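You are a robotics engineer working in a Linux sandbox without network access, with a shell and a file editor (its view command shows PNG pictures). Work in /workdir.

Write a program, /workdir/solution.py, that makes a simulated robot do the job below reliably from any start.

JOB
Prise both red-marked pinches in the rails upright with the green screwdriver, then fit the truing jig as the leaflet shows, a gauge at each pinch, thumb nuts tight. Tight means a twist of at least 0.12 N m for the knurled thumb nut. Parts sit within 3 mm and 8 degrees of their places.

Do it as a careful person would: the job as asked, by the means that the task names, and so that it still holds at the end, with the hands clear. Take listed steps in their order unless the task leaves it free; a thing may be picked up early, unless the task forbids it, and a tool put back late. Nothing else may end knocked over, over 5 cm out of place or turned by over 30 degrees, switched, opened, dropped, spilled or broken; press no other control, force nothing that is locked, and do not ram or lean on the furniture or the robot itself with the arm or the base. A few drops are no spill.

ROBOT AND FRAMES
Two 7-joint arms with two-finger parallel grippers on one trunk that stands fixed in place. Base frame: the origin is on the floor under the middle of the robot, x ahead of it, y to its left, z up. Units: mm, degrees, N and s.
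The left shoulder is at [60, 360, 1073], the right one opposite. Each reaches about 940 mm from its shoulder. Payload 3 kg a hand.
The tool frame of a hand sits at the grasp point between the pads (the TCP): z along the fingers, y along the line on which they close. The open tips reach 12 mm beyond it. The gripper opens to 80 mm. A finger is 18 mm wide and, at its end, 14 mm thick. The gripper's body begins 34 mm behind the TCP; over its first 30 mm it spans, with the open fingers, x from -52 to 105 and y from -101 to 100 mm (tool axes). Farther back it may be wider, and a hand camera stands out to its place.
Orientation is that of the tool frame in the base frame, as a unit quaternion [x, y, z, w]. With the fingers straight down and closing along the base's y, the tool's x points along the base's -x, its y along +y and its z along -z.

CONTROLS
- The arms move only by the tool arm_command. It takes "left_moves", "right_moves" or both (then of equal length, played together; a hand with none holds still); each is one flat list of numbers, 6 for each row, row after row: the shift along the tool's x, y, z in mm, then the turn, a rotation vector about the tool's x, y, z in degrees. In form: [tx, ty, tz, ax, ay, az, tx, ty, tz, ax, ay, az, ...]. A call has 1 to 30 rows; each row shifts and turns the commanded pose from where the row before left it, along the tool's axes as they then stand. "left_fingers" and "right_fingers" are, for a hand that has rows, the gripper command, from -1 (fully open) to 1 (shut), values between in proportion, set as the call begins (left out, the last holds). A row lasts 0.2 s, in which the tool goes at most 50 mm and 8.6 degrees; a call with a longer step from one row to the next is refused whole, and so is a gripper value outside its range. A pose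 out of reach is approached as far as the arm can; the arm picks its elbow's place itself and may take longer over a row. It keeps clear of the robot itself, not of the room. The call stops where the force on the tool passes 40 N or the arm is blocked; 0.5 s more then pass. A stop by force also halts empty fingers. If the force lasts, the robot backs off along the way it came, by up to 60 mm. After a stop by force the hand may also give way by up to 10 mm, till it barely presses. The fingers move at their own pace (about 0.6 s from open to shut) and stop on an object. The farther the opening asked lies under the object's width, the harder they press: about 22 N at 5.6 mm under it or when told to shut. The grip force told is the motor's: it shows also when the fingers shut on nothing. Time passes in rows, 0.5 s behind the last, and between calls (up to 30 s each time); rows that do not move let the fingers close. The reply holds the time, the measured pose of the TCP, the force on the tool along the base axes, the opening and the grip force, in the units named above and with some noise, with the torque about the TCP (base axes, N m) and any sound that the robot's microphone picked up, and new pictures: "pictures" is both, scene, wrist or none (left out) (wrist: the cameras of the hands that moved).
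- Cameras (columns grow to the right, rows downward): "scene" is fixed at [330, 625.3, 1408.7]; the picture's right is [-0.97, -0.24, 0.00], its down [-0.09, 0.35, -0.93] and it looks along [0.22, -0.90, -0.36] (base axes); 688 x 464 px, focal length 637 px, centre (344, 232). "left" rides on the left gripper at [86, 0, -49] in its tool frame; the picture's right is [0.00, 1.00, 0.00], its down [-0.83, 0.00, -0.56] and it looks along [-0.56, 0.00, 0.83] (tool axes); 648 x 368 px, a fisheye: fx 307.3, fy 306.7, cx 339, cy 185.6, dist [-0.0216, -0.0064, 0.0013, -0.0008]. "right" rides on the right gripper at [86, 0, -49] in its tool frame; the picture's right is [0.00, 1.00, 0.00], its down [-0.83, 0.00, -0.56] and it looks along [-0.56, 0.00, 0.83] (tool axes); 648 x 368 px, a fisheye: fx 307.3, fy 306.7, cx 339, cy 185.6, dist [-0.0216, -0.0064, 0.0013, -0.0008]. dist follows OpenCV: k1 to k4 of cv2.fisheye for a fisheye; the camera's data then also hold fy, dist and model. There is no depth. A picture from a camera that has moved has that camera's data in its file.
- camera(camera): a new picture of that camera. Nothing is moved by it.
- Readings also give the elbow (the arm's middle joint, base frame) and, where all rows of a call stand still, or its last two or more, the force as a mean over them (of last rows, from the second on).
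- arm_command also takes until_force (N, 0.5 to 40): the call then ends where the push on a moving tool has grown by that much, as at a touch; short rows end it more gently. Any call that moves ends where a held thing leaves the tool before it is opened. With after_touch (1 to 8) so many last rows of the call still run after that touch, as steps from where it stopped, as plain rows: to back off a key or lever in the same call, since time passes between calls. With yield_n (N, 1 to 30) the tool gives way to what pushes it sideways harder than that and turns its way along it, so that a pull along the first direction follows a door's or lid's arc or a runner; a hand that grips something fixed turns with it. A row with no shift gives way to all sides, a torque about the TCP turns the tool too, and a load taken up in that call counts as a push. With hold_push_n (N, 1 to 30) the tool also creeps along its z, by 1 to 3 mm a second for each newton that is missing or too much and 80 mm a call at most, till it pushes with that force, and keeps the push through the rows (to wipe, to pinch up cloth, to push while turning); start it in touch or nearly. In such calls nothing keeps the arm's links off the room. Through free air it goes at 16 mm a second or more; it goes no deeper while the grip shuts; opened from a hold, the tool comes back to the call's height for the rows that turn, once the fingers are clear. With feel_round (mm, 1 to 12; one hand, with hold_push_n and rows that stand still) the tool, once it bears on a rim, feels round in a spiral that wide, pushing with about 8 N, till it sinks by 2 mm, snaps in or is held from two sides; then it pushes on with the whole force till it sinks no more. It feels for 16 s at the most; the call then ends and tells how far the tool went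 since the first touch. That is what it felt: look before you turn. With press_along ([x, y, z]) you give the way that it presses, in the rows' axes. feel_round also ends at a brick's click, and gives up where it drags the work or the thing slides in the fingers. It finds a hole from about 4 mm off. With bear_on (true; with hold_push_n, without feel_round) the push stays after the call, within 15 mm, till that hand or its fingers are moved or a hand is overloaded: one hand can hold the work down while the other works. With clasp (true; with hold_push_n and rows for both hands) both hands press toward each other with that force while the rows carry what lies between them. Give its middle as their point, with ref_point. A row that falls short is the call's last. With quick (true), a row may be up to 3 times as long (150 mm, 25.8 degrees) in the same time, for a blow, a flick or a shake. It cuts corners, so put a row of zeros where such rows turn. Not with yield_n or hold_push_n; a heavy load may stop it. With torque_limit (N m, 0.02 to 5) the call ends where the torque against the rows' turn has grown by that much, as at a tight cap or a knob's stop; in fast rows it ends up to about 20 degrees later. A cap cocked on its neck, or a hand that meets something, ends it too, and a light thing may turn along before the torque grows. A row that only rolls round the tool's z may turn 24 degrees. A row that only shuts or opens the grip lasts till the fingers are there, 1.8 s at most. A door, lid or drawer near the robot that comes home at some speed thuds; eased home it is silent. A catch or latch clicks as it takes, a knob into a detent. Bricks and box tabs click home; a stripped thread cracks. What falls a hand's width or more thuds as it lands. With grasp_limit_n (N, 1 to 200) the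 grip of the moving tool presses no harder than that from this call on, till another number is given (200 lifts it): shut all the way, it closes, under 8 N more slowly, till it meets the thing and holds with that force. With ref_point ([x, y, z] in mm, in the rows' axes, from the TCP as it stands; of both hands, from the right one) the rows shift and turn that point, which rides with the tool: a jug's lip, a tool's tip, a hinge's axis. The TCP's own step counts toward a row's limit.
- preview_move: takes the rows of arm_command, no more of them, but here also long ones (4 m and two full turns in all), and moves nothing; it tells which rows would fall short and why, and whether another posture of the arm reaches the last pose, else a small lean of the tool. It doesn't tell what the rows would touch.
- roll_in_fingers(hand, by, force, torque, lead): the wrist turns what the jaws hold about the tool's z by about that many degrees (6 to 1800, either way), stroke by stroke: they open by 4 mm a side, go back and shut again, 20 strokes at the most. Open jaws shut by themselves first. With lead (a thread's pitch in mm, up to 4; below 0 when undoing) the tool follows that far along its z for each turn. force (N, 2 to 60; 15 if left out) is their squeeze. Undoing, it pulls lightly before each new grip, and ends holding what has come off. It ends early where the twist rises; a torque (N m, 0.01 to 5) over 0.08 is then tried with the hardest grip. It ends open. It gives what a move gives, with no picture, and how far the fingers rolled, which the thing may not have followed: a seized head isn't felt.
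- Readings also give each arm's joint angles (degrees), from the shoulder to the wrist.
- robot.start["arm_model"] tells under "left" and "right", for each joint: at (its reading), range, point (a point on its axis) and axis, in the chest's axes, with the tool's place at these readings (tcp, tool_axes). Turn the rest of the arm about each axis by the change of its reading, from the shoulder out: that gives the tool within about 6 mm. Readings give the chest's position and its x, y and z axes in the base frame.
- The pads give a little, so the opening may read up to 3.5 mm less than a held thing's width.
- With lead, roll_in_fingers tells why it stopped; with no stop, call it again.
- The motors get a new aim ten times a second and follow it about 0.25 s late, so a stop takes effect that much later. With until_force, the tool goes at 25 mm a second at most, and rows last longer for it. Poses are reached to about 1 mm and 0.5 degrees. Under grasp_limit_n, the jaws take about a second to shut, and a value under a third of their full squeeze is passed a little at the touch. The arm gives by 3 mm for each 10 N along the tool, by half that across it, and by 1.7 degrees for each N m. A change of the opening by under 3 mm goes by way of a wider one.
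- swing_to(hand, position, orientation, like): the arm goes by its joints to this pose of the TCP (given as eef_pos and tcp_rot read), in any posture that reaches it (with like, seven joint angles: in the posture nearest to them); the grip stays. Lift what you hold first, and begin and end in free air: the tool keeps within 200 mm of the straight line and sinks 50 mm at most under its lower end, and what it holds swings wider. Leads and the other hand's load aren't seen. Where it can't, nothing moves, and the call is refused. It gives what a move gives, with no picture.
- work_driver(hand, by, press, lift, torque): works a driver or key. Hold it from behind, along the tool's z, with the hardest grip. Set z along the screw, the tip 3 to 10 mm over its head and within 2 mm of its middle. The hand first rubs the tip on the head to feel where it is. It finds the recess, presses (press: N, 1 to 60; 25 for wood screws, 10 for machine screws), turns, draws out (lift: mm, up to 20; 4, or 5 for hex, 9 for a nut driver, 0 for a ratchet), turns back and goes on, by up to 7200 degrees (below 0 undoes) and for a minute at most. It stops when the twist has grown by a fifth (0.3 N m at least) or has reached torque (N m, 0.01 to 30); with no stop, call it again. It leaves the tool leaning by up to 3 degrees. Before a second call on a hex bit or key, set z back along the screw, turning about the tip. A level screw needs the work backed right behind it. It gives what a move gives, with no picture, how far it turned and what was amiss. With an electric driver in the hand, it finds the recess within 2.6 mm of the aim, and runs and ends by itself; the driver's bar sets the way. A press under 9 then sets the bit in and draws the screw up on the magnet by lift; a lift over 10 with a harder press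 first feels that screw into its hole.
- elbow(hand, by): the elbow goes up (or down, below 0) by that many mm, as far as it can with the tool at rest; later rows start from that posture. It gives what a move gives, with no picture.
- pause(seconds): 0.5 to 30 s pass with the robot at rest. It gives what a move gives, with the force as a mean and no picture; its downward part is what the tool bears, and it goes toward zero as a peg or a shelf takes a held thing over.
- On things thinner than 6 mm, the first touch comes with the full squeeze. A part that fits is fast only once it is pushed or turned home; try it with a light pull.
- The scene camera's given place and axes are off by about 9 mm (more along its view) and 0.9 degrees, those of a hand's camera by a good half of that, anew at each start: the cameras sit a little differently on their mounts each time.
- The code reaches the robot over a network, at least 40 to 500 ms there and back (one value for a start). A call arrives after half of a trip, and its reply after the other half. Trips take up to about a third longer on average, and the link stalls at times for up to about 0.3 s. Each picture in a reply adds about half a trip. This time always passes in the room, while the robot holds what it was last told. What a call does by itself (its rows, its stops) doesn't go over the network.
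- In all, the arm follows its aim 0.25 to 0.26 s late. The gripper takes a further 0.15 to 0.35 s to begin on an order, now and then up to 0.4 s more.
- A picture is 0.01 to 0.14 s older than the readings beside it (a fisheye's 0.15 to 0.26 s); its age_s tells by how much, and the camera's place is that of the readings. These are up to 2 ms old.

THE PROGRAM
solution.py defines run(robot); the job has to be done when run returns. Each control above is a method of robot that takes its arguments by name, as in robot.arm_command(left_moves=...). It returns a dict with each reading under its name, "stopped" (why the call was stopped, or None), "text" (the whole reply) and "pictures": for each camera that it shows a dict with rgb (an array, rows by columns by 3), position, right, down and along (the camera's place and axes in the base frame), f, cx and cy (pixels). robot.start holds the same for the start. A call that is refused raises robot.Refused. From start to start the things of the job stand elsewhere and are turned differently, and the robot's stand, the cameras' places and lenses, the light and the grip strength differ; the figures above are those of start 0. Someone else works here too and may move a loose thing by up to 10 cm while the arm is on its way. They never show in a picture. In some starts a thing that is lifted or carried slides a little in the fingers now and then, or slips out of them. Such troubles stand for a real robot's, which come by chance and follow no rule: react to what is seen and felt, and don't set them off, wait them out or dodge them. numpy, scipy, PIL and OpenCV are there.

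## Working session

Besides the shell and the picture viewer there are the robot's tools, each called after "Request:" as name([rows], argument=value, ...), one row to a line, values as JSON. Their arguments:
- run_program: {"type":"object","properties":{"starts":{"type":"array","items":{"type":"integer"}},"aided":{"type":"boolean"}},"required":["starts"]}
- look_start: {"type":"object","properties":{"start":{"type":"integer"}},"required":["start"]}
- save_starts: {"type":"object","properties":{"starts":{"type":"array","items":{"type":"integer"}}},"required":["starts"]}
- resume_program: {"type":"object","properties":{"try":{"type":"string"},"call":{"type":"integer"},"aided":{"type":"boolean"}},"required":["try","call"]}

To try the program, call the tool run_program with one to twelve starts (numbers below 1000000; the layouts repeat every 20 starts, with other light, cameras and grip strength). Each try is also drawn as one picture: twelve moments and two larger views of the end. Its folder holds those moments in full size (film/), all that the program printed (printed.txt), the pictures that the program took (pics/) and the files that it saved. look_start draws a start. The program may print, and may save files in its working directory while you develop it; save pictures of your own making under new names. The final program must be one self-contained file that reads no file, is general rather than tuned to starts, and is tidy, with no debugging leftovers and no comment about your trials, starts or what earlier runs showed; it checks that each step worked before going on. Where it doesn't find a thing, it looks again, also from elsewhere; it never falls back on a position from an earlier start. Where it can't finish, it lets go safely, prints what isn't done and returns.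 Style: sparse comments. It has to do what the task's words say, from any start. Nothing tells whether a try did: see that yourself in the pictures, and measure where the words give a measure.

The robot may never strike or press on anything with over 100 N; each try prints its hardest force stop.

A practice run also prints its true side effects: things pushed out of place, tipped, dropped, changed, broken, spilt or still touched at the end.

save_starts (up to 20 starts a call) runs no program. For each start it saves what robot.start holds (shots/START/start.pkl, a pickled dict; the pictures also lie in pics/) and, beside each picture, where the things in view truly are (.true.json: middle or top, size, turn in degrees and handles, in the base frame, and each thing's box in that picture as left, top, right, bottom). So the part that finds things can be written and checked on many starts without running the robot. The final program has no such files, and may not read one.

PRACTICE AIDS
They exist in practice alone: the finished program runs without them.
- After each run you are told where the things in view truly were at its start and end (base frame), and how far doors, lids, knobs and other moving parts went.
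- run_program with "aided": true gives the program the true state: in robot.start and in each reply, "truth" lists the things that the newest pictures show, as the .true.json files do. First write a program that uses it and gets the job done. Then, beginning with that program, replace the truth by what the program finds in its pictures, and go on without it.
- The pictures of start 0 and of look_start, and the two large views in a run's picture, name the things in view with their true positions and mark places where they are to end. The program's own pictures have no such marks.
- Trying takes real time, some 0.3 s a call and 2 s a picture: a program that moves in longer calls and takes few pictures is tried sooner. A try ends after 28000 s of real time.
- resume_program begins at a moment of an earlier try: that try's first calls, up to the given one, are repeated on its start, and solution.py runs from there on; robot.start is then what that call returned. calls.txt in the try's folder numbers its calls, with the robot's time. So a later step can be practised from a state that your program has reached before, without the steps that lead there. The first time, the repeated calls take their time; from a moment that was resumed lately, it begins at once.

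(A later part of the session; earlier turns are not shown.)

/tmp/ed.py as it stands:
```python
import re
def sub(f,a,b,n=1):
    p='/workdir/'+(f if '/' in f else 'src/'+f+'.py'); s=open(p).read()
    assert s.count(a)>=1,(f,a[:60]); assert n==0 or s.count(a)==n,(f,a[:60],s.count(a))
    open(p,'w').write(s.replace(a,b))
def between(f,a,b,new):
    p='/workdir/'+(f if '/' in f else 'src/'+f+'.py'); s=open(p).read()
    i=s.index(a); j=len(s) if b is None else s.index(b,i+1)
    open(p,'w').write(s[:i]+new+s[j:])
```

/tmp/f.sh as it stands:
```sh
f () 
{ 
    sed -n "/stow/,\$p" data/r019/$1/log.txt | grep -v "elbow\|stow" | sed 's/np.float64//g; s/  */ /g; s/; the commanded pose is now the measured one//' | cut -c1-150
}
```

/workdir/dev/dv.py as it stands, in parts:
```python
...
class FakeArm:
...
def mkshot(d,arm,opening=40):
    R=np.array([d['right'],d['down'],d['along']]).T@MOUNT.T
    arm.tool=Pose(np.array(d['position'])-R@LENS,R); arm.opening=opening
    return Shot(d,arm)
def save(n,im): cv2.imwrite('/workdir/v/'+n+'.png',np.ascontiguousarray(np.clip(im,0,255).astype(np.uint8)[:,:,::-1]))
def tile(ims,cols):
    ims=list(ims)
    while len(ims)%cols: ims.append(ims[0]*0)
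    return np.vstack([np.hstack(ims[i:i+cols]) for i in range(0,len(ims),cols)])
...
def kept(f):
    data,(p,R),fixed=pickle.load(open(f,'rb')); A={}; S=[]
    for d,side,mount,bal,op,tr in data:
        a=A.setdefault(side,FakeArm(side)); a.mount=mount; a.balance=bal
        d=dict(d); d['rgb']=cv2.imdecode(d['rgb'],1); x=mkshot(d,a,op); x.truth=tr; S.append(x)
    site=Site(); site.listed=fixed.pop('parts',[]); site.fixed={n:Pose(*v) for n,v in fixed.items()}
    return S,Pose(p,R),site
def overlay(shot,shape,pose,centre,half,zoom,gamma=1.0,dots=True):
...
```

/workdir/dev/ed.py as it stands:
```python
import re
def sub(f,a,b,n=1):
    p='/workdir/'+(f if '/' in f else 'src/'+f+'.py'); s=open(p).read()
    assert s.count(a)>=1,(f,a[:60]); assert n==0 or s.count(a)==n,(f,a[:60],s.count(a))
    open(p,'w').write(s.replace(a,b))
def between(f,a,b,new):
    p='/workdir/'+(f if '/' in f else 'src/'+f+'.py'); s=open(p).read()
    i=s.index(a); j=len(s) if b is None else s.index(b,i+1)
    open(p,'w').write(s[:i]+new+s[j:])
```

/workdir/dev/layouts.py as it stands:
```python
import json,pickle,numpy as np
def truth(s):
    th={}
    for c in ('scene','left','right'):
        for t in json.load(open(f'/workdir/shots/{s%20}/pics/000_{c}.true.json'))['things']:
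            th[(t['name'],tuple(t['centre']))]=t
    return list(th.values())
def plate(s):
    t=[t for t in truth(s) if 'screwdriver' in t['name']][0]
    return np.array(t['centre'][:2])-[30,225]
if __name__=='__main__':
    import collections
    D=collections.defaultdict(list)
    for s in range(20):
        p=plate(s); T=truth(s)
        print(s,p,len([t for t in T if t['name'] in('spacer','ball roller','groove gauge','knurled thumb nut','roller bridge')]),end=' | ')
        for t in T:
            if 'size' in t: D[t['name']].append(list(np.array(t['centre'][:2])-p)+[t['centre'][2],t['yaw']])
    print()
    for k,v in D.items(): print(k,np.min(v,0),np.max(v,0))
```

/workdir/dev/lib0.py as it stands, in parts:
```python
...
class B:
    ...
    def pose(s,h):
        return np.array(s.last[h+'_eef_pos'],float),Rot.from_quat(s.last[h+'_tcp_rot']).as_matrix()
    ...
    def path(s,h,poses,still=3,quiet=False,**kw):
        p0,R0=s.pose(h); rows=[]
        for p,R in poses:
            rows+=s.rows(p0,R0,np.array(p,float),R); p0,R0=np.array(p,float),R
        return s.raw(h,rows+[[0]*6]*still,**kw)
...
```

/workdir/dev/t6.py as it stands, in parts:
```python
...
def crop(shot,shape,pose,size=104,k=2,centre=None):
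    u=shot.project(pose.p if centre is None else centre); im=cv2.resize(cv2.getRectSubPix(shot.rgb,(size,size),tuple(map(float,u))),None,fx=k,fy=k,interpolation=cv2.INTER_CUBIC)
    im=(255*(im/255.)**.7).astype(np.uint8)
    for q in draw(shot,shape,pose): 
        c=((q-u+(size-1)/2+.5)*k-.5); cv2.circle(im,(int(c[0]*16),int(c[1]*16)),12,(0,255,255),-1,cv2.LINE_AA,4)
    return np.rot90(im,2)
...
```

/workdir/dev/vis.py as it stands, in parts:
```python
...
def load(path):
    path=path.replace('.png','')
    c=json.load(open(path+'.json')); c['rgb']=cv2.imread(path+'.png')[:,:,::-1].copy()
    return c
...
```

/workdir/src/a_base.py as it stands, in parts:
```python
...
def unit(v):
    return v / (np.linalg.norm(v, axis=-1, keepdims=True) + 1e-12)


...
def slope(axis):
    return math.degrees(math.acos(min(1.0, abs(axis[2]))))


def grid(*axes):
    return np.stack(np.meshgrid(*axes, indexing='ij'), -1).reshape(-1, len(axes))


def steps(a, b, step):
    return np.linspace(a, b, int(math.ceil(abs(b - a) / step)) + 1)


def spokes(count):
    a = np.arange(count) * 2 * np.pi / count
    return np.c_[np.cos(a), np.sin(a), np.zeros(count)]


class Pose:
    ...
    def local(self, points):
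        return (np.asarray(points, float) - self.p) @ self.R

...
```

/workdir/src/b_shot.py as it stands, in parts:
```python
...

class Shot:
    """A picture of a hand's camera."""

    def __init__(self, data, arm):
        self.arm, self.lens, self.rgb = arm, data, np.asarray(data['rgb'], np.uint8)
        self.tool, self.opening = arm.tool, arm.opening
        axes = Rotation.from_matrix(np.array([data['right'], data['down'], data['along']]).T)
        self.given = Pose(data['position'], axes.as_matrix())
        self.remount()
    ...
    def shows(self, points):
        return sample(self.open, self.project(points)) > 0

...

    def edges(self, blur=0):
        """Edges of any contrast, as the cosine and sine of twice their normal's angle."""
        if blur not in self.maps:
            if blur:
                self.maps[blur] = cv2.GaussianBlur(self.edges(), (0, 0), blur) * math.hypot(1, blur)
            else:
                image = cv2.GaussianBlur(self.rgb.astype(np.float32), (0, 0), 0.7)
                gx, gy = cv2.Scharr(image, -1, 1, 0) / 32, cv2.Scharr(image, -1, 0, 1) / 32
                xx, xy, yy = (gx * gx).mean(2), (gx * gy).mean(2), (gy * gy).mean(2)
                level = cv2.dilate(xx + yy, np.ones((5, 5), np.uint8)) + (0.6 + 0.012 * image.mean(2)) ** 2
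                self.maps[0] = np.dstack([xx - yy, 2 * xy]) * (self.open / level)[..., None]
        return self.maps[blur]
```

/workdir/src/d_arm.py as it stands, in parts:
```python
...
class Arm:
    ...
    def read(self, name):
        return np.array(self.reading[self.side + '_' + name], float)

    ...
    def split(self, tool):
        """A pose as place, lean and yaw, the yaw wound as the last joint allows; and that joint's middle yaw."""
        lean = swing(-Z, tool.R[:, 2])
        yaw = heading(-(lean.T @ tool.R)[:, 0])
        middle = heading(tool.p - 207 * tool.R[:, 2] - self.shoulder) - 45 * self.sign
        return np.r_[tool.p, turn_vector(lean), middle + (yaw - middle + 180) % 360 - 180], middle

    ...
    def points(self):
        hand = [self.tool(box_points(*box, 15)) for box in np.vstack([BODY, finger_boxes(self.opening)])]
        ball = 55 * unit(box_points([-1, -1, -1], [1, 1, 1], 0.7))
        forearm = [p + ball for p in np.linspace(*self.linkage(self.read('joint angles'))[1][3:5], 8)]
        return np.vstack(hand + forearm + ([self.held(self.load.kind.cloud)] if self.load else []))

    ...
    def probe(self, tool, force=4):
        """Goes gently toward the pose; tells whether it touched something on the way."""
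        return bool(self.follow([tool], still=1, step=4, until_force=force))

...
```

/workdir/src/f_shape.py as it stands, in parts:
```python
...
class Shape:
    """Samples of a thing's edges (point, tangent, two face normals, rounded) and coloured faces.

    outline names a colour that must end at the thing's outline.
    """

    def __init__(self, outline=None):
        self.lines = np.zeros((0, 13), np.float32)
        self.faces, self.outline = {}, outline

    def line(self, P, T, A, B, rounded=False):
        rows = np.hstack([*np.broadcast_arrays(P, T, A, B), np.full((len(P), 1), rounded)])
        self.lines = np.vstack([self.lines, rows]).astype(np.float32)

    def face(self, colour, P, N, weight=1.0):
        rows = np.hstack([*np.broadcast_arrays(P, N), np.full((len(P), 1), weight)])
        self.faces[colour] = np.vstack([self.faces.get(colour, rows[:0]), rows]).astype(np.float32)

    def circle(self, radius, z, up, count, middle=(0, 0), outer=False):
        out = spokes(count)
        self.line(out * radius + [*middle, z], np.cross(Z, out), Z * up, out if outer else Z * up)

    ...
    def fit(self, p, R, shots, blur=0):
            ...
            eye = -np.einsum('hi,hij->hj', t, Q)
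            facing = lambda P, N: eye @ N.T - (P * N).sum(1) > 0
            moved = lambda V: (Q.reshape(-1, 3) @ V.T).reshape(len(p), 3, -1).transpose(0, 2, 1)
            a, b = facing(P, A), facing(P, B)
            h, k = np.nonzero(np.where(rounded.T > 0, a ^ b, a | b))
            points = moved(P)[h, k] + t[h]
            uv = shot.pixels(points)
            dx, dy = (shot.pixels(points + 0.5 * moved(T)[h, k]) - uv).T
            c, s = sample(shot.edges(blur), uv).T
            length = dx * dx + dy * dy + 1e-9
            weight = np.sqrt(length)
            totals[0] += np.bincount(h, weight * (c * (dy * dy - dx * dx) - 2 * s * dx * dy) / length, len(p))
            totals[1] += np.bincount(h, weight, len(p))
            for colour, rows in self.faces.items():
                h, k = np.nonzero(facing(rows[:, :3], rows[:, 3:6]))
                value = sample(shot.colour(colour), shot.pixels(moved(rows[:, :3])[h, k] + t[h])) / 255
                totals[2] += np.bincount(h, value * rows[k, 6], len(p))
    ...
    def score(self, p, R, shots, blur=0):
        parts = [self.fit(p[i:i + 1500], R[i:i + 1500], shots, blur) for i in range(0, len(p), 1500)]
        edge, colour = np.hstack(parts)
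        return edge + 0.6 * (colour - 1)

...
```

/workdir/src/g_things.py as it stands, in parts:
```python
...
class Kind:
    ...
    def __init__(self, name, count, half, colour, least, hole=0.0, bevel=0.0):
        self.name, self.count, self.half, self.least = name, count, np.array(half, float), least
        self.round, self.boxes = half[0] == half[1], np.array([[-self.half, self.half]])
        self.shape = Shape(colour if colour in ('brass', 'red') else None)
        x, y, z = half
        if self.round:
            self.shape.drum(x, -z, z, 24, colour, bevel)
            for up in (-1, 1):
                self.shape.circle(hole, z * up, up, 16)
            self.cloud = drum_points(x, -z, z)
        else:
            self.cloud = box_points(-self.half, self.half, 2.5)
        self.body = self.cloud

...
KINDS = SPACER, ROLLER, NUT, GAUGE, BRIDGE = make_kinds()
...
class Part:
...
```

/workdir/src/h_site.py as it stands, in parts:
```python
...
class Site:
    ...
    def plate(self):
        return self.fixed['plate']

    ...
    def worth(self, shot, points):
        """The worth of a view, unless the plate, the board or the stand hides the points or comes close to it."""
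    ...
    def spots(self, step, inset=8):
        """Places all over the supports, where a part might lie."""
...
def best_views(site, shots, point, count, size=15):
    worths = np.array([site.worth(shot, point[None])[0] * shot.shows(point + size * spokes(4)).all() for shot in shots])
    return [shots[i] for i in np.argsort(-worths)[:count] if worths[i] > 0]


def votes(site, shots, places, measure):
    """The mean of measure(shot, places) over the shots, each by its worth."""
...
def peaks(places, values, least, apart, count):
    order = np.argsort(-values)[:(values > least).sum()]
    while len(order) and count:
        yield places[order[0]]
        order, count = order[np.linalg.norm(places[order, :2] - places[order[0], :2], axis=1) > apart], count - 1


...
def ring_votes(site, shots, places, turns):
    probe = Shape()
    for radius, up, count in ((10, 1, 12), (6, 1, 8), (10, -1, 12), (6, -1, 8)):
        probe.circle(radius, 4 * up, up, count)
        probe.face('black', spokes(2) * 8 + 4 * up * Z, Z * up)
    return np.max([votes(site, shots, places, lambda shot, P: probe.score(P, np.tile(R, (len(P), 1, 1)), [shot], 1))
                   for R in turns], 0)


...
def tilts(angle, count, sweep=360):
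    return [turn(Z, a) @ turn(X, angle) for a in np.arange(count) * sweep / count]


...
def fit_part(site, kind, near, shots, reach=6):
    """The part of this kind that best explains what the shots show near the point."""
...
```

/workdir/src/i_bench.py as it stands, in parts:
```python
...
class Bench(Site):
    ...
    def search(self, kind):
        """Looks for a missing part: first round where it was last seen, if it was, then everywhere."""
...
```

```bash
cd /workdir; cat > dev/crop.py <<'E'
exec(open('/workdir/dev/dv.py').read())
import json
def runshots(run,t0,t1):
    calls=[l.split() for l in open(f'/workdir/runs/{run}/calls.txt')]
    cams=[(int(c[0]),float(c[1])) for c in calls if c[-1]=='camera']
    files=sorted([f for f in glob.glob(f'/workdir/runs/{run}/pics/*.png') if not os.path.basename(f).startswith('000')],key=lambda f:int(os.path.basename(f).split('_')[0]))
    out=[]
    for (n,t),f in zip(cams[::-1],files[::-1]):
        if t0<=t<=t1:
            d=json.load(open(f[:-3]+'json')); d['rgb']=cv2.imread(f)[:,:,::-1].copy(); s=mkshot(d,FakeArm('x'),80); s.t=t; out.append(s)
    return out[::-1]
def crops(S,p,half=35,zoom=3.5,gamma=0.8): return [overlay(s,None,None,p,half,zoom,gamma) for s in S]
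E
OMP_NUM_THREADS=1 python3 - <<'E'
exec(open('/workdir/dev/crop.py').read())
a=crops(runshots('019_start60',1422,1440),np.array([490,4,967.5]))
b=crops(runshots('019_start71',1486,1503),np.array([442,-8,967.5]))
c=crops(runshots('019_start60',1250,1258)+runshots('019_start60',1282,1286),np.array([470,-240,971]),45,245/90)
print(len(a),len(b),len(c))
z=np.zeros_like(a[0]); f=lambda l:(l+[z]*4)[:4]
save('a',tile(f(a)+f(b)+f([cv2.resize(x,(245,245)) for x in c]),4))
E
```

```text
4 4 3
```

View /workdir/v/a.png

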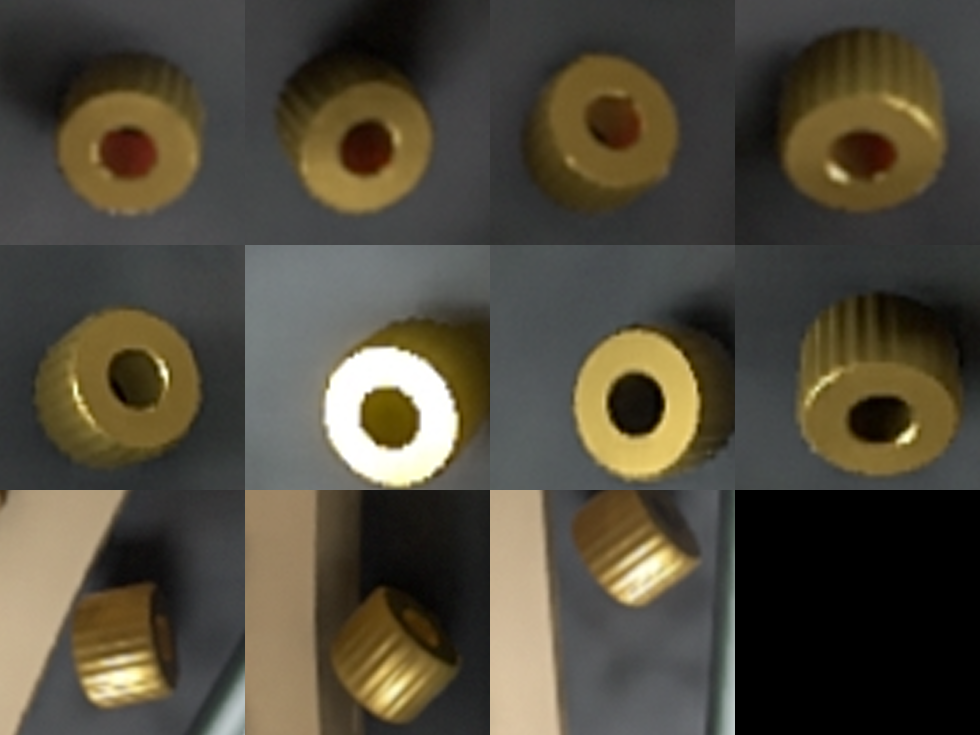

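```bash
cd /workdir; OMP_NUM_THREADS=1 python3 - <<'E'
exec(open('/workdir/dev/crop.py').read())
rows=[]
for run,p in (('019_start60',[547,-338,972]),('019_start79',[366,-344,972]),('019_start79',[447,-299,990]),('019_start71',[433,-32,972])):
    p=np.array(p,float); S=runshots(run,0 if run[-2:]!='71' else 1225,200 if run[-2:]!='71' else 1260)
    S=sorted(S,key=lambda s:-s.worth(p[None])[0])[:5]
    rows+=(crops(S,p,24,4,0.6)+[np.zeros((192,192,3),np.uint8)]*5)[:5]
save('a',tile(rows,5))
E
```

```text
(no output)
```

View /workdir/v/a.png

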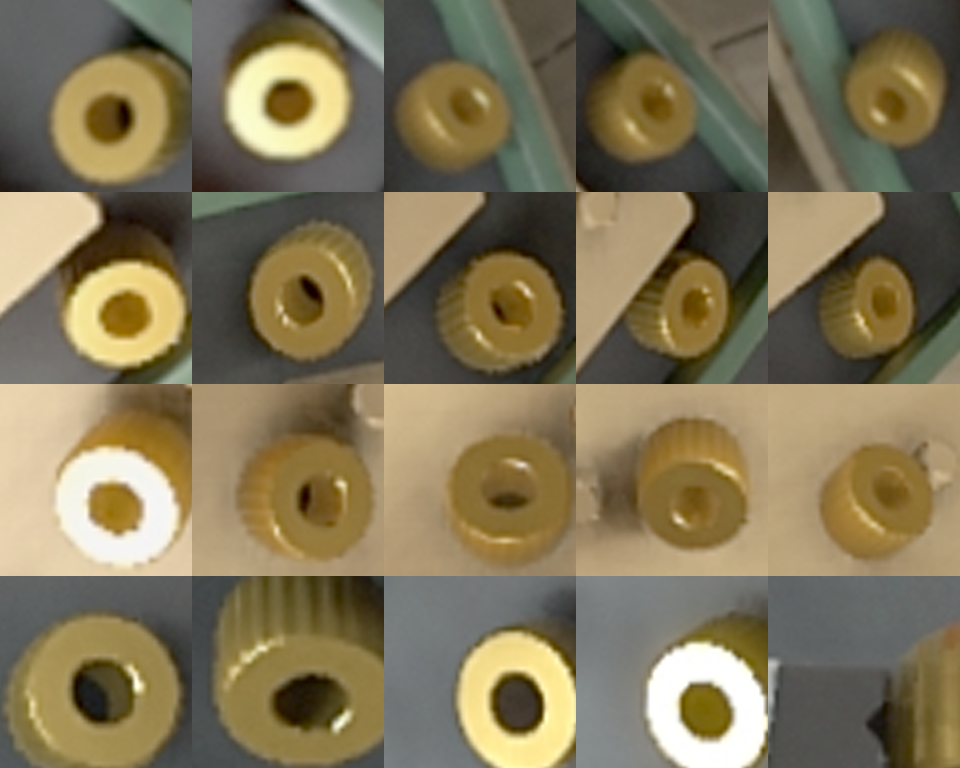

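```bash
cd /workdir; . /tmp/f.sh; f() { sed -n "/stow/,\$p" data/r019/$1/log.txt | grep -v "elbow\|stow" | sed -E 's/np.float64//g; s/  */ /g; s/; the commanded pose is now the measured one//; s/([0-9]\.[0-9]{2})[0-9]+/\1/g' | cut -c1-130; }; declare -f f > /tmp/f.sh; f 74 | grep -v hover | sed -n '8,36p'; echo; f 79 | grep -v hover | sed -n '7,30p'
```

```text
 468 set down [-97.2 29.2 3.4] 45 45 [ 0.3 0.9 -0.9]
 483 inspect gauge right [-98.5 29.2 -4.2] 72 0.18 TRUE[-0.8 -0.1 -1.7] t90
 483 grasp left 17.4 [2.6 0. 0. 0.5] [-0. 0. 7.3] 51.99 False
 513 picked 0.1 39.8 [ 1.5 -0. 7.5]
 518 set down [-96.9 -19.4 0.9] 13 85 [0.7 0.3 4.3]
 540 inspect gauge right [-88.7 -19.2 -5. ] 0 -0.06 TRUE[-4.4 0.4 -5.4] t90
 540 forget 
 548 inspect gauge right [ 71.5 -325.6 8. ] 0 0.39 TRUE[ 0.3 -0.3 -0.4] t0
 548 grasp right 0.9 [ 0. 0. 0. 123.6] [0. 0. 7.2] 28.00 True
 564 picked -1.5 15.6 [-0.2 0. 5.8]
 570 load -0.02 [ 0.3 -0. 0. ] TRUE[-0.4 -0.3 -0.1] t1
 575 down -0.2 of 13.0 [0.1 2. ]
 584 sits gauge 0.56 [ 1.8 -0.4 -0.3] 2.2 TRUE[-0.7 0.4 0.4] t0
 685 search gauge 1000 27 [(array([-85.1, -18.8, -3.3]), 0.35)] 
 702 inspect gauge right [-86.8 -19. -4. ] 90 0.35 TRUE[0.2 0.2 0.1] t90
 702 grasp right 15.5 [0. 0. 0. 0.3] [0. 0. 6.2] 52.0 False
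 721 picked 0.2 39.3 [-0.7 0. 6.5]
 727 set down [-97.7 -43.7 -1.4] 26 64 [-0.2 -0.1 -0.9]
 742 inspect gauge right [-93.1 -43.9 -4. ] 90 0.27 TRUE[ 0.5 -0.1 0.1] t90
 742 grasp right 15.0 [ 0. 0. 0. -0.4] [0. 0. 6.2] 52.0 False
 760 picked 1.1 39.9 [-0.3 -0. 7.2]
 766 set down [-96.6 4.5 -1.3] 26 64 [ 1. 0.2 -0.8]
 782 inspect gauge right [-91.3 4.6 -4. ] 90 0.26 TRUE[-0.3 -0.5 0.1] t90
 782 grasp right 15.8 [ 0. 0. 0. -0.1] [0. 0. 6.2] 52.00 False
 802 picked -0.8 39.6 [2.1 0. 5.5]
 808 set down [-96.3 28. -1.5] 26 64 [ 1.2 -0.3 -0.9]
 825 inspect gauge right [-91.6 28.6 -4. ] 90 0.26 TRUE[-0. -0.4 0.1] t90
 825 grasp right 15.8 [0. 0. 0. 0.2] [0. 0. 6.2] 52.0 False
 849 picked -0.3 40.1 [-0.7 -0. 5.7]

 620 lost it
 628 inspect gauge right [ 39.8 -331.9 8. ] 0 0.48 TRUE[-0.2 -0.1 -0.6] t0
 628 grasp right 0.7 [ 0. 0. 0. 113.3] [0. 0. 7.2] 28.0 True
 641 inspect gauge right [ 39.9 -331.7 8. ] 0 0.34 TRUE[-0.2 -0.3 -0.6] t0
 641 grasp right 0.6 [ 0. 0. 0. 112.9] [0. 0. 7.2] 28.00 True
 658 picked -0.6 15.8 [-1.3 0. 6.7]
 663 load 0.01 [-0.7 0. -0. ] TRUE[-0.4 -1.4 -0.3] t0
 666 !! right stopped in row 3 (right hand): the force on the tool passed its limit at 40 N (the readings are from after the [ 490
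 667 down 21.4 of 13.0 [0.5 0.7]
 685 feel 21.2 [2.4 1.3]
 689 load -0.19 [ 8.3 -0. 0. ] TRUE[-0.3 -0.5 5.2] t0
 689 load* 1 -0.09 [ 0.3 -0.3 3.4] 3.6 TRUE[-0.5 -0.4 1.7] t0 
 697 !! right stopped in row 2 (right hand): the force on the tool passed its limit at 46 N (the readings are from after the [ 490
 698 down 21.0 of 13.0 [1. 1.]
 716 feel 21.4 [-1.6 1.1]
 720 load -0.23 [ 6.7 -0. 0. ] TRUE[ 0.2 -0.7 4.7] t0
 720 load* 1 -0.12 [2.6 0.2 0.8] 7.3 TRUE[ 0.4 -2.4 3.8] t0 
 728 !! right stopped in row 2 (right hand): the force on the tool passed its limit at 43 N (the readings are from after the [ 491
 729 down 21.4 of 13.0 [1.3 1.1]
 747 feel 21.3 [0.3 0.6]
 756 set down [-96. 3.6 6.5] 0 0 [ 1.2 -0.8 -1.5]
 768 inspect gauge right [-93.9 1.5 8. ] 0 0.44 TRUE[-0.1 -0.4 -0.6] t0
 768 grasp right 0.8 [ 0. 0. 0. 135.5] [0. 0. 7.2] 28.00 True
 783 picked -1.1 15.6 [-0.1 0. 6.2]
```

```bash
cd /workdir; . /tmp/f.sh; f 77 | sed -n '1,24p' | cut -c1-170; echo; f 78 | grep -v "hover" | sed -n '/^ *[0-9]* inspect spacer right \[ *8[0-9]/,$p' | head -32; grep -a '!!' data/r019/78/log.txt | cut -c1-120
```

```text
 352 inspect gauge right [ 159.7 -270.7 8. ] 0 0.38 TRUE[ 0.5 -0.3 -0.5] t0
 352 grasp right 6.6 [20. -1.4 0. 86. ] [-0. 0. 5.] 52.00 False
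 363 hover 0.43 [0.2 0.4 0. ]
 372 picked -0.5 39.8 [ 0.5 -0. 4.9]
 381 set down [-96.8 -32. 7.7] 20 1 [ 0.4 -0.4 -0.3]
 393 inspect gauge right [-97.5 -30.9 8. ] 0 0.46 TRUE[-0.2 -0.2 -0.5] t0
 393 grasp right 1.4 [ 0. 0. 0. -0.2] [0. 0. 7.2] 28.0 True
 401 hover 0.59 [ 0.1 -0.2 0. ]
 409 picked -0.4 15.5 [ 0.1 -0. 7. ]
 413 load 0.05 [0.6 0. 0. ] TRUE[-0.1 -0.3 -0.2] t1
 419 down -0.3 of 13.0 [-0.2 -0.9]
 428 sits gauge 0.62 [-0.7 -0.3 -0.3] 2.1 TRUE[-0.3 -0.2 0.2] t0
 435 inspect gauge right [ 103.3 -311.3 8. ] 0 0.41 TRUE[-0. -0.8 -0.5] t0
 435 grasp right 0.4 [ 0. 0. 0. 106.9] [0. 0. 7.2] 28.0 True
 440 hover 0.41 [-0.2 -0.3 0. ]
 449 picked 0.3 15.3 [0.6 0. 7.5]
 451 !! right stopped in row 7 (right hand): the held thing left the tool [ 513.2 -245.3 1093.5]
 451 lost it
 459 search gauge 0 3 [(array([ 44.2, -331.7, -5. ]), 0.08), (array([ 44.2, -331.7, -5. ]), 0.08), (array([ 44.2, -331.7, -5. ]), 
 473 inspect gauge right [ 42. -330.5 -0.7] 35 0.14 TRUE[-0.7 0.2 8.9] t132
 473 forget 
 492 search gauge 130 7 [(array([ 42.4, -331.5, -3.8]), 0.21)] 
 502 inspect gauge right [ 42.1 -330.7 -1. ] 35 0.15 TRUE[-0.9 0.4 9.3] t132
 502 forget 

1952 inspect spacer right [ 82.5 -229.6 -8. ] 0 0.09 TRUE[ 4.7 -4.4 5.1] t90
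1952 forget 
1962 inspect spacer right [ 71.6 -199.5 8.9] 69 0.23 TRUE[ 15.6 -34.5 -11.8] t90
1962 forget 
1974 inspect spacer right [ 52.5 -115.5 -2.4] 87 0.3 TRUE[-29.3 115.4 6.5] t0
1974 forget 
1996 search spacer 130 7 [(array([ 14.2, -95.4, 15. ]), 0.67), (array([ 91.1, -245. , -8. ]), 0.23), (array([ 47. , -316.1, -2. ])
2016 inspect spacer right [ 15.4 -96.1 14.2] 65 0.41 TRUE[ 7.8 96. -10.1] t0
2016 no grasp 
2016 drag ('right', array([ 0., 0., 0., 180.]), array([ 6. , 0. , 22.7]), array([24., 0., 0.]))
2046 inspect spacer right [ 11.4 -94.2 23.2] 62 0.32 TRUE[ 11.8 94.2 -19.1] t0
2046 forget 
2056 search spacer 0 3 [(array([ 91.1, -245. , -8. ]), 0.23), (array([ 47. , -316.1, -2. ]), 0.35), (array([ 16.2, -116.5, 11.7]),
2075 inspect spacer right [ 72.1 -234.2 7.7] 69 0.27 TRUE[ 15.1 0.2 -10.6] t90
2075 forget 
2087 inspect spacer right [ 51.9 -120.5 -2. ] 90 0.27 TRUE[ 35.3 -113.6 -0.9] t90
2087 forget 
2105 inspect spacer right [ 58.9 -58.7 -8. ] 0 0.08 TRUE[-35.7 58.6 12.1] t0
2105 forget 
2120 inspect spacer right [ 54.7 -23.6 -5.3] 68 0.31 TRUE[-31.5 23.6 9.4] t0
2120 forget 
2137 search spacer 130 5 [(array([ 48.8, -103.5, -2. ]), 0.54), (array([48.4, 67.8, 7.6]), 0.43)] 
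2154 inspect spacer right [ 50.9 -116.4 -2. ] 90 0.19 TRUE[-27.7 116.4 6.1] t0
2154 forget 
2169 search spacer 0 3 [(array([48.4, 67.8, 7.6]), 0.43), (array([ 0.6, -18.1, 11.2]), 0.37), (array([ 17.1, -81.9, 10. ]), 0.36),
2188 inspect spacer right [53.1 54.5 -2. ] 90 0.17 TRUE[-29.8 -54.5 6.1] t0
2188 forget 
2199 inspect spacer right [ 0.5 -27.7 10. ] 90 0.35 TRUE[22.7 27.7 -5.9] t0
2199 forget 
2212 inspect spacer right [ 16.9 -91.4 10. ] 90 0.34 TRUE[ 6.3 91.3 -5.9] t0
2212 forget 
2224 inspect spacer right [ 0.2 -125.4 8.4] 87 0.34 TRUE[ 23. 125.4 -4.3] t0
 945 !! left stopped in row 8 (left hand): the held thing left the tool; the commanded pose is now the measured one [ 35
1559 !! right stopped in row 2 (right hand): the force on the tool passed its limit at 40 N (the readings are from after
1653 !! right stopped in row 1 (right hand): the force on the tool passed its limit at 57 N (the readings are from after
```

```bash
cd /workdir; ls data/r019/78 data/r019/72 data/r019/77 | tr '\n' ' '; OMP_NUM_THREADS=1 python3 - <<'E'
exec(open('/workdir/dev/dv.py').read())
rows=[]
for f in sorted(glob.glob('data/r019/78/forget*.pkl')):
    S,p,site=kept(f); print(f[-7:-4],site.plate.local(p.p).round(),end=' ')
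true=np.array([527,-284,969.])
V=[]
for f in sorted(glob.glob('data/r019/78/*.pkl')):
    S,p,site=kept(f); V+=[s for s in S if s.worth(true[None])[0]>0.6 and s.shows(true+20*spokes(4)).all()]
print(len(V))
V=sorted(V,key=lambda s:-s.worth(true[None])[0])[:20:2]
rows=[overlay(s,None,None,true,32,3,0.6) for s in V]
true=np.array([411,-225,977.]); V=[]
for f in sorted(glob.glob('data/r019/72/*.pkl')):
    S,p,site=kept(f); V+=[s for s in S if s.worth(true[None])[0]>0.3 and s.shows(true+20*spokes(4)).all()]
print(len(V)); V=sorted(V,key=lambda s:-s.worth(true[None])[0])[:5]
rows+=[overlay(s,None,None,true,48,2,0.8) for s in V]
true=np.array([478,-328,975.]); V=[]
for f in sorted(glob.glob('data/r019/77/forget*.pkl')):
    S,p,site=kept(f); V+=[s for s in S if s.worth(true[None])[0]>0.3 and s.shows(true+20*spokes(4)).all()]
rows+=[overlay(s,None,None,true,64,1.5,0.8) for s in V[:5]]
save('a',tile(rows,5))
E
```

```text
data/r019/72: driver002.pkl driver003.pkl log.txt search004.pkl search005.pkl survey001.pkl  data/r019/77: driver001.pkl driver002.pkl forget004.pkl forget006.pkl forget010.pkl log.txt search003.pkl search005.pkl search007.pkl search008.pkl search009.pkl search011.pkl search012.pkl search013.pkl search014.pkl  data/r019/78: driver002.pkl driver003.pkl driver004.pkl forget008.pkl forget009.pkl forget011.pkl forget012.pkl forget013.pkl forget014.pkl forget023.pkl forget025.pkl forget026.pkl forget028.pkl forget029.pkl forget030.pkl forget032.pkl forget033.pkl forget035.pkl forget036.pkl forget037.pkl forget038.pkl forget041.pkl forget043.pkl forget044.pkl forget045.pkl forget046.pkl forget048.pkl forget050.pkl forget051.pkl forget052.pkl forget053.pkl forget055.pkl forget056.pkl forget057.pkl forget058.pkl forget060.pkl load005.pkl load006.pkl log.txt search007.pkl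 search010.pkl search015.pkl search024.pkl search027.pkl search031.pkl search034.pkl search039.pkl search042.pkl search047.pkl search049.pkl search054.pkl search059.pkl site016.pkl site017.pkl site018.pkl site019.pkl site020.pkl site021.pkl site022.pkl site040.pkl survey001.pkl 008 [239. 303.  -2.] 009 [ -85. -317.   -2.] 011 [ -0. -36.  11.] 012 [  66. -295.   -3.] 013 [ -22. -143.   10.] 014 [  22. -144.   -2.] 023 [ 17. -88.  10.] 025 [  22. -315.   -1.] 026 [ -40. -314.    2.] 028 [ -75. -324.   -2.] 029 [ -36. -316.    1.] 030 [   0. -319.   -2.] 032 [  74. -228.   -2.] 033 [ -53. -316.   11.] 035 [  67. -272.   -2.] 036 [  67. -228.   -2.] 037 [  67. -203.   -2.] 038 [  56. -115.    7.] 041 [ 15. -96.  14.] 043 [  66. -244.   -3.] 044 [  49. -126.   -2.] 045 [ 49. -61.  -2.] 046 [ 49. -21.  -2.] 048 [  49. -103.   -2.] 050 [48. 68.  8.] 051 [  1. -18.  11.] 052 [ 17. -82.  10.] 053 [   1. -127.   11.] 055 [ 49. -83.  -2.] 056 [ 51. 114.  -5.] 057 [  48. -104.    6.] 058 [49. 99.  8.] 060 [  67. -297.   -3.] 49
17
```

View /workdir/v/a.png

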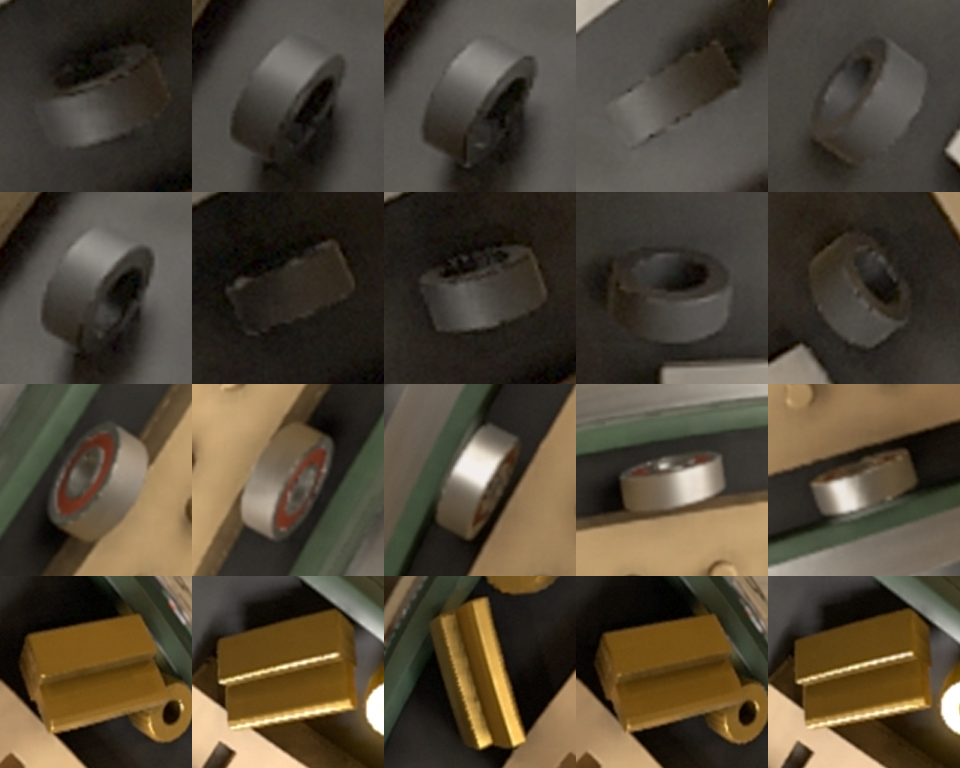

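```bash
cd /workdir; cat > dev/t28.py <<'E'
exec(open('/workdir/dev/dv.py').read())
def straight(E, L=61):
    c,s=E[...,0],E[...,1]; out=np.zeros(c.shape,np.uint8)
    for a in np.radians(np.arange(0,180,5)):
        m=cv2.dilate(np.uint8(c*np.cos(2*a)+s*np.sin(2*a)>np.maximum(0.2,0.85*np.hypot(c,s))),np.ones((3,3),np.uint8))
        k=np.zeros((L,L),np.uint8); d=np.array([-np.sin(a),np.cos(a)])*(L//2)
        cv2.line(k,tuple(np.int32(np.round(L//2-d))),tuple(np.int32(np.round(L//2+d))),1)
        out|=cv2.morphologyEx(m,cv2.MORPH_OPEN,k,borderValue=0,borderType=cv2.BORDER_CONSTANT)
    return out
S,p,site=kept('data/r019/78/search024.pkl')
true=np.array([527,-284,969.])
V=best_views(site,S,true,3); ims=[]
for s in V[:2]:
    t=time.time(); E=s.edges(); m=straight(E); print(time.time()-t)
    g=np.clip(np.hypot(E[...,0],E[...,1])*300,0,255); im=np.dstack([g,g*(1-m),g*(1-m)])
    ims+=[255*(s.rgb/255.)**.6,im]
save('a',cv2.resize(tile(ims,2),None,fx=.8,fy=.8,interpolation=cv2.INTER_AREA))
print(SPACER.shape.search(true[None],np.array(tilts(90,12,180)),V,[1.5,1.5,0,0,0,5])[0])
P=true+grid(steps(-4,4,2),steps(-4,4,2),[1]); print(ring_votes(site,S,P,tilts(90,6,180)).max())
E
OMP_NUM_THREADS=1 python3 dev/t28.py
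```

```text
0.19865918159484863
0.2774007011641885
0.09421091557443408
```

View /workdir/v/a.png

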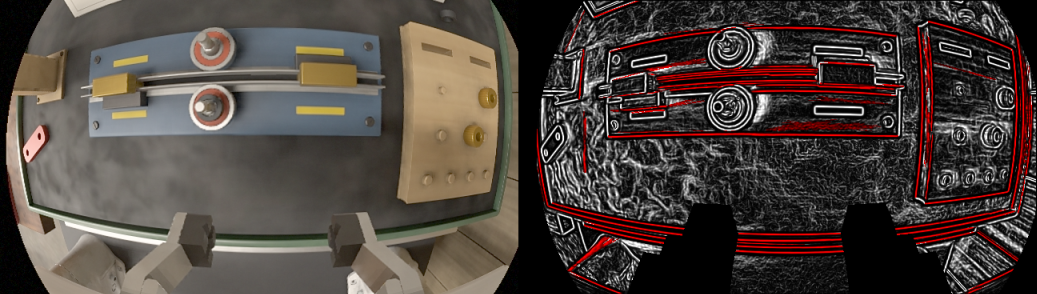

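```bash
cd /workdir; python3 - <<'E'
exec(open('/workdir/dev/ed.py').read())
between('b_shot','    def edges(self, blur=0):',None,'''    def edges(self, blur=0, curved=False):
        """Edges of any contrast, as the cosine and sine of twice their normal's angle; if curved, without long lines."""
        if (blur, curved) not in self.maps:
            if blur:
                edges = cv2.GaussianBlur(self.edges(0, curved), (0, 0), blur) * math.hypot(1, blur)
            elif curved:
                edges = self.edges() * (1 - long_lines(self.edges()))[..., None]
            else:
                image = cv2.GaussianBlur(self.rgb.astype(np.float32), (0, 0), 0.7)
                gx, gy = cv2.Scharr(image, -1, 1, 0) / 32, cv2.Scharr(image, -1, 0, 1) / 32
                xx, xy, yy = (gx * gx).mean(2), (gx * gy).mean(2), (gy * gy).mean(2)
                level = cv2.dilate(xx + yy, np.ones((5, 5), np.uint8)) + (0.6 + 0.012 * image.mean(2)) ** 2
                edges = np.dstack([xx - yy, 2 * xy]) * (self.open / level)[..., None]
            self.maps[blur, curved] = edges
        return self.maps[blur, curved]
''')
sub('b_shot','class Shot:','''def long_lines(edges, half=30):
    c, s = cv2.split(edges)
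    least, lines = np.maximum(0.2, 0.85 * np.hypot(c, s)), np.zeros(c.shape, np.uint8)
    for a in np.radians(np.arange(0, 180, 5)):
        along = cv2.dilate(np.uint8(c * math.cos(2 * a) + s * math.sin(2 * a) > least), np.ones((3, 3), np.uint8))
        x, y = round(-half * math.sin(a)), round(half * math.cos(a))
        line = cv2.line(np.zeros((2 * half + 1,) * 2, np.uint8), (half - x, half - y), (half + x, half + y), 1)
        lines |= cv2.morphologyEx(along, cv2.MORPH_OPEN, line, borderValue=0)
    return lines


class Shot:''')
sub('f_shape','''    outline names a colour that must end at the thing's outline.
    """

    def __init__(self, outline=None):
        self.lines = np.zeros((0, 13), np.float32)
        self.faces, self.outline = {}, outline
''','''    outline names a colour that must end at the thing's outline; a curved thing isn't matched to long lines.
    """

    def __init__(self, outline=None, curved=False):
        self.lines = np.zeros((0, 13), np.float32)
        self.faces, self.outline, self.curved = {}, outline, curved
''')
sub('f_shape','shot.edges(blur)','shot.edges(blur, self.curved)')
sub('g_things',"self.shape = Shape(colour if colour in ('brass', 'red') else None)","self.shape = Shape(colour if colour in ('brass', 'red') else None, colour == 'black')")
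sub('h_site',"    probe = Shape()\n","    probe = Shape(curved=True)\n")
E
cat > dev/t29.py <<'E'
exec(open('/workdir/dev/dv.py').read())
true=np.array([527,-284,969.])
def load(f):
    S,p,site=kept(f); K={k.name:k for k in KINDS}
    for n,pp,R,fit in site.listed:
        q=Part(K[n],Pose(pp,R),.6); q.fitted=fit
        if n!='spacer' or fit: site.parts.append(q)
    return S,p,site
if __name__=='__main__':
  if sys.argv[1]=='a':
    for f in ('survey001','search007','search010','search015'):
        S,p,site=load('data/r019/78/%s.pkl'%f); t=time.time()
        P=site.spots(2.2)+10*Z; v=ring_votes(site,S,P,tilts(90,6,180))
        free=cKDTree(np.vstack([q.points() for q in site.parts]+[[0,0,0]])[:,:2]).query(P[:,:2])[0]>7
        print(f,len(S),'%.0fs'%(time.time()-t),'true %.2f'%v[np.linalg.norm(P-true,axis=1)<4].max(),[(site.plate.local(k)[:2].round().astype(int).tolist(),round(float(v[(P==k).all(1)][0]),2)) for k in peaks(P[free],v[free],0.1,12,7)],flush=True)
        V=best_views(site,S,true,3,10); q=fit_part(site,SPACER,true,V); print('   fit',round(q.score,2),round(slope(q.pose.R[:,2])),q.pose.p-true,[int(np.degrees(np.arccos(unit(s.eye.p-true)[2]))) for s in V])
  else:
    for f in sorted(glob.glob('data/r019/78/forget*.pkl')):
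        S,p,site=load(f); q=fit_part(site,SPACER,p.p,S); print('%.2f/%d'%(q.score,slope(q.pose.R[:,2])),end=' ',flush=True)
E
export OMP_NUM_THREADS=1; python3 dev/t29.py b > /tmp/b.txt 2>&1 & python3 dev/t29.py a; wait; cat /tmp/b.txt
```

```text
survey001 30 18s true 0.16 [([145, -287], 0.34), ([166, 297], 0.32), ([40, -324], 0.32), ([277, -344], 0.3), ([249, 234], 0.28), ([27, 186], 0.28), ([-89, 91], 0.28)]
   fit 0.31 90 [ 0.25 -0.39  0.88] [24, 19, 40]
search007 3 2s true 0.00 [([7, 124], 0.4), ([-26, -74], 0.37), ([34, 190], 0.34), ([-8, 117], 0.34), ([-26, -87], 0.31), ([-70, -109], 0.31), ([32, 177], 0.31)]
   fit 0.26 90 [ 6.75 -3.41  0.88] [52]
search010 25 13s true 0.17 [([7, -122], 0.3), ([121, -238], 0.29), ([-6, 124], 0.29), ([166, 304], 0.27), ([286, 267], 0.27), ([143, -249], 0.27), ([73, 234], 0.26)]
   fit 0.21 0 [  4.21 -10.07  -5.12] [19, 25, 25]
search015 25 12s true 0.20 [([18, -85], 0.38), ([121, -243], 0.28), ([284, 269], 0.27), ([1, -120], 0.26), ([71, 205], 0.25), ([166, 302], 0.22), ([18, -115], 0.22)]
   fit 0.19 0 [  4.54 -10.92  -5.12] [24, 14, 38]
0.04/0 -0.01/0 0.03/0 0.02/0 0.03/0 0.03/0 0.19/89 0.03/0 0.06/0 0.06/0 0.03/0 0.05/0 0.07/0 0.01/0 0.05/0 0.08/0 0.02/0 0.05/0 0.09/0 0.04/0 0.04/0 0.03/0 0.16/89 0.02/0 0.05/0 0.03/0 0.20/89 0.23/89 0.03/0 0.04/0 0.03/0 0.03/0 0.02/0 
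```

```bash
cd /workdir; OMP_NUM_THREADS=1 python3 - <<'E'
exec(open('/workdir/dev/t29.py').read().split('if __name__')[0])
ims=[];E=[]
for f in ('search010','forget032'):
    S,p,site=load('data/r019/78/%s.pkl'%f); V=best_views(site,S,true,3,10)
    sc,po=SPACER.shape.search(true[None]+grid([-1,0,1],[-1,0,1],[0,1]),np.array(tilts(90,12,180)),V,[1,1,.5,2,2,5]); print(sc,po.p-true,po.R[:,2],[np.round(SPACER.shape.fit(po.p[None],po.R[None],[s]),2).ravel().tolist() for s in V],[int(np.linalg.norm(s.eye.p-true)) for s in V])
    for s in V:
        ims.append(overlay(s,SPACER.shape,po,true,28,3,0.55))
        e=s.edges(0,True); g=np.clip(np.hypot(e[...,0],e[...,1])*300,0,255); o=s.rgb; s.rgb=np.dstack([g]*3); E.append(overlay(s,None,po,true,28,3,1)); s.rgb=o
save('a',tile(ims+E,len(ims)))
E
```

```text
0.3022423927746375 [ 0.29 -0.27  0.49] [ 1.   -0.02 -0.02] [[0.29, 1.0], [0.32, 1.0], [0.3, 1.0]] [198, 222, 244]
0.36614983210755053 [ 0.19 -0.19  0.69] [ 1.   -0.03 -0.  ] [[0.37, 1.0], [0.3, 1.0], [0.42, 1.0]] [147, 150, 160]
```

View /workdir/v/a.png

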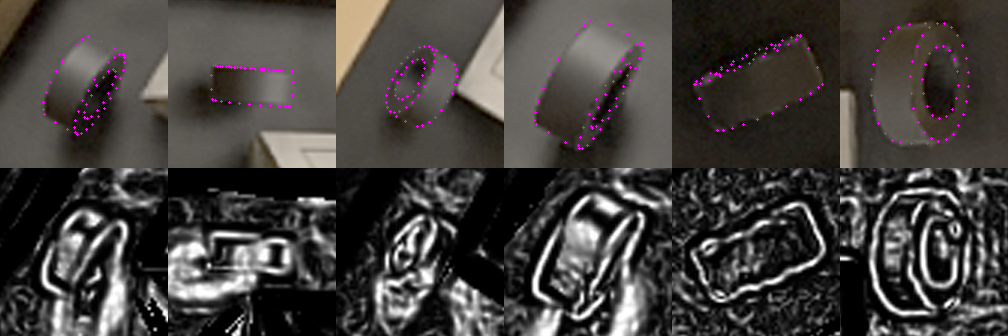

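```bash
cd /workdir; cat > dev/t30.py <<'E'
exec(open('/workdir/dev/t29.py').read().split('if __name__')[0])
def rv(site,shots,kind,places,turns,hole,blur):
    probe,(r,_,h)=Shape(curved=True),kind.half
    for up in (-1,1):
        probe.circle(r,h*up,up,14,outer=True)
        if hole: probe.circle(6 if kind is SPACER else 14,h*up,up,8)
        probe.faces={c:v[::3] for c,v in kind.shape.faces.items()}
    return np.max([votes(site,shots,places,lambda shot,P: probe.score(P,np.tile(R,(len(P),1,1)),[shot],blur)) for R in turns],0)
if sys.argv[1]=='s': kind,true,F=SPACER,np.array([527,-284,969.]),['78/survey001','78/search010','78/search015']
else: kind,true,F=ROLLER,np.array([411,-225,977.]),['72/survey001','72/search004','72/search005']
for f in F:
    S,p,site=load('data/r019/%s.pkl'%f)
    P=site.spots(2.2)+kind.half[0]*Z
    Q=site.points(); Q=Q[Q[:,2]>site.level(Q)+2]
    P=P[cKDTree(Q).query(P)[0]>kind.half[2]]
    for hole,n,blur in ((0,6,1),(0,12,1),(1,12,1)):
        t=time.time(); v=rv(site,S,kind,P,tilts(90,n,180),hole,blur); tv=v[np.linalg.norm(P-true,axis=1)<4].max()
        pk=list(peaks(P,v,tv-1e-6,12,200))
        print(f,len(S),hole,n,'%.0fs'%(time.time()-t),'true %.2f rank %d top %.2f'%(tv,len(pk),v.max()),flush=True)
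    V=best_views(site,S,true,3,10); q=fit_part(site,kind,true,V); print('   fit',round(q.score,2),round(slope(q.pose.R[:,2])),q.pose.p-true)
E
python3 - <<'E'
exec(open('/workdir/dev/ed.py').read())
between('g_things','''        """By how much the score passes''','''    def points(self):''','''        return self.score - self.kind.least

''')
E
export OMP_NUM_THREADS=1; python3 dev/t30.py r > /tmp/b.txt 2>&1 & python3 dev/t30.py s; wait; cat /tmp/b.txt
```

```text
78/survey001 30 0 6 16s true 0.14 rank 27 top 0.26
78/survey001 30 0 12 25s true 0.14 rank 29 top 0.26
78/survey001 30 1 12 29s true 0.15 rank 40 top 0.30
   fit 0.31 90 [ 0.25 -0.39  0.88]
78/search010 25 0 6 13s true 0.12 rank 36 top 0.31
78/search010 25 0 12 20s true 0.12 rank 43 top 0.31
78/search010 25 1 12 24s true 0.14 rank 36 top 0.30
   fit 0.26 90 [ 0.2  -0.34  0.88]
78/search015 25 0 6 12s true 0.19 rank 2 top 0.31
78/search015 25 0 12 18s true 0.19 rank 5 top 0.31
78/search015 25 1 12 21s true 0.20 rank 6 top 0.30
   fit 0.29 90 [ 0.4  -0.58  0.88]
72/survey001 30 0 6 18s true -0.12 rank 9 top 0.00
72/survey001 30 0 12 27s true -0.12 rank 13 top 0.00
72/survey001 30 1 12 31s true -0.12 rank 12 top 0.00
   fit -0.11 90 [-0.15  0.1   0.59]
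72/search004 25 0 6 13s true -0.02 rank 9 top 0.09
72/search004 25 0 12 22s true -0.02 rank 9 top 0.09
72/search004 25 1 12 25s true -0.01 rank 8 top 0.09
   fit 0.28 88 [-0.45  0.04  0.86]
72/search005 25 0 6 12s true 0.06 rank 2 top 0.09
72/search005 25 0 12 18s true 0.06 rank 2 top 0.09
72/search005 25 1 12 21s true 0.06 rank 1 top 0.06
   fit 0.1 90 [ 0.06 -0.45  0.59]
```

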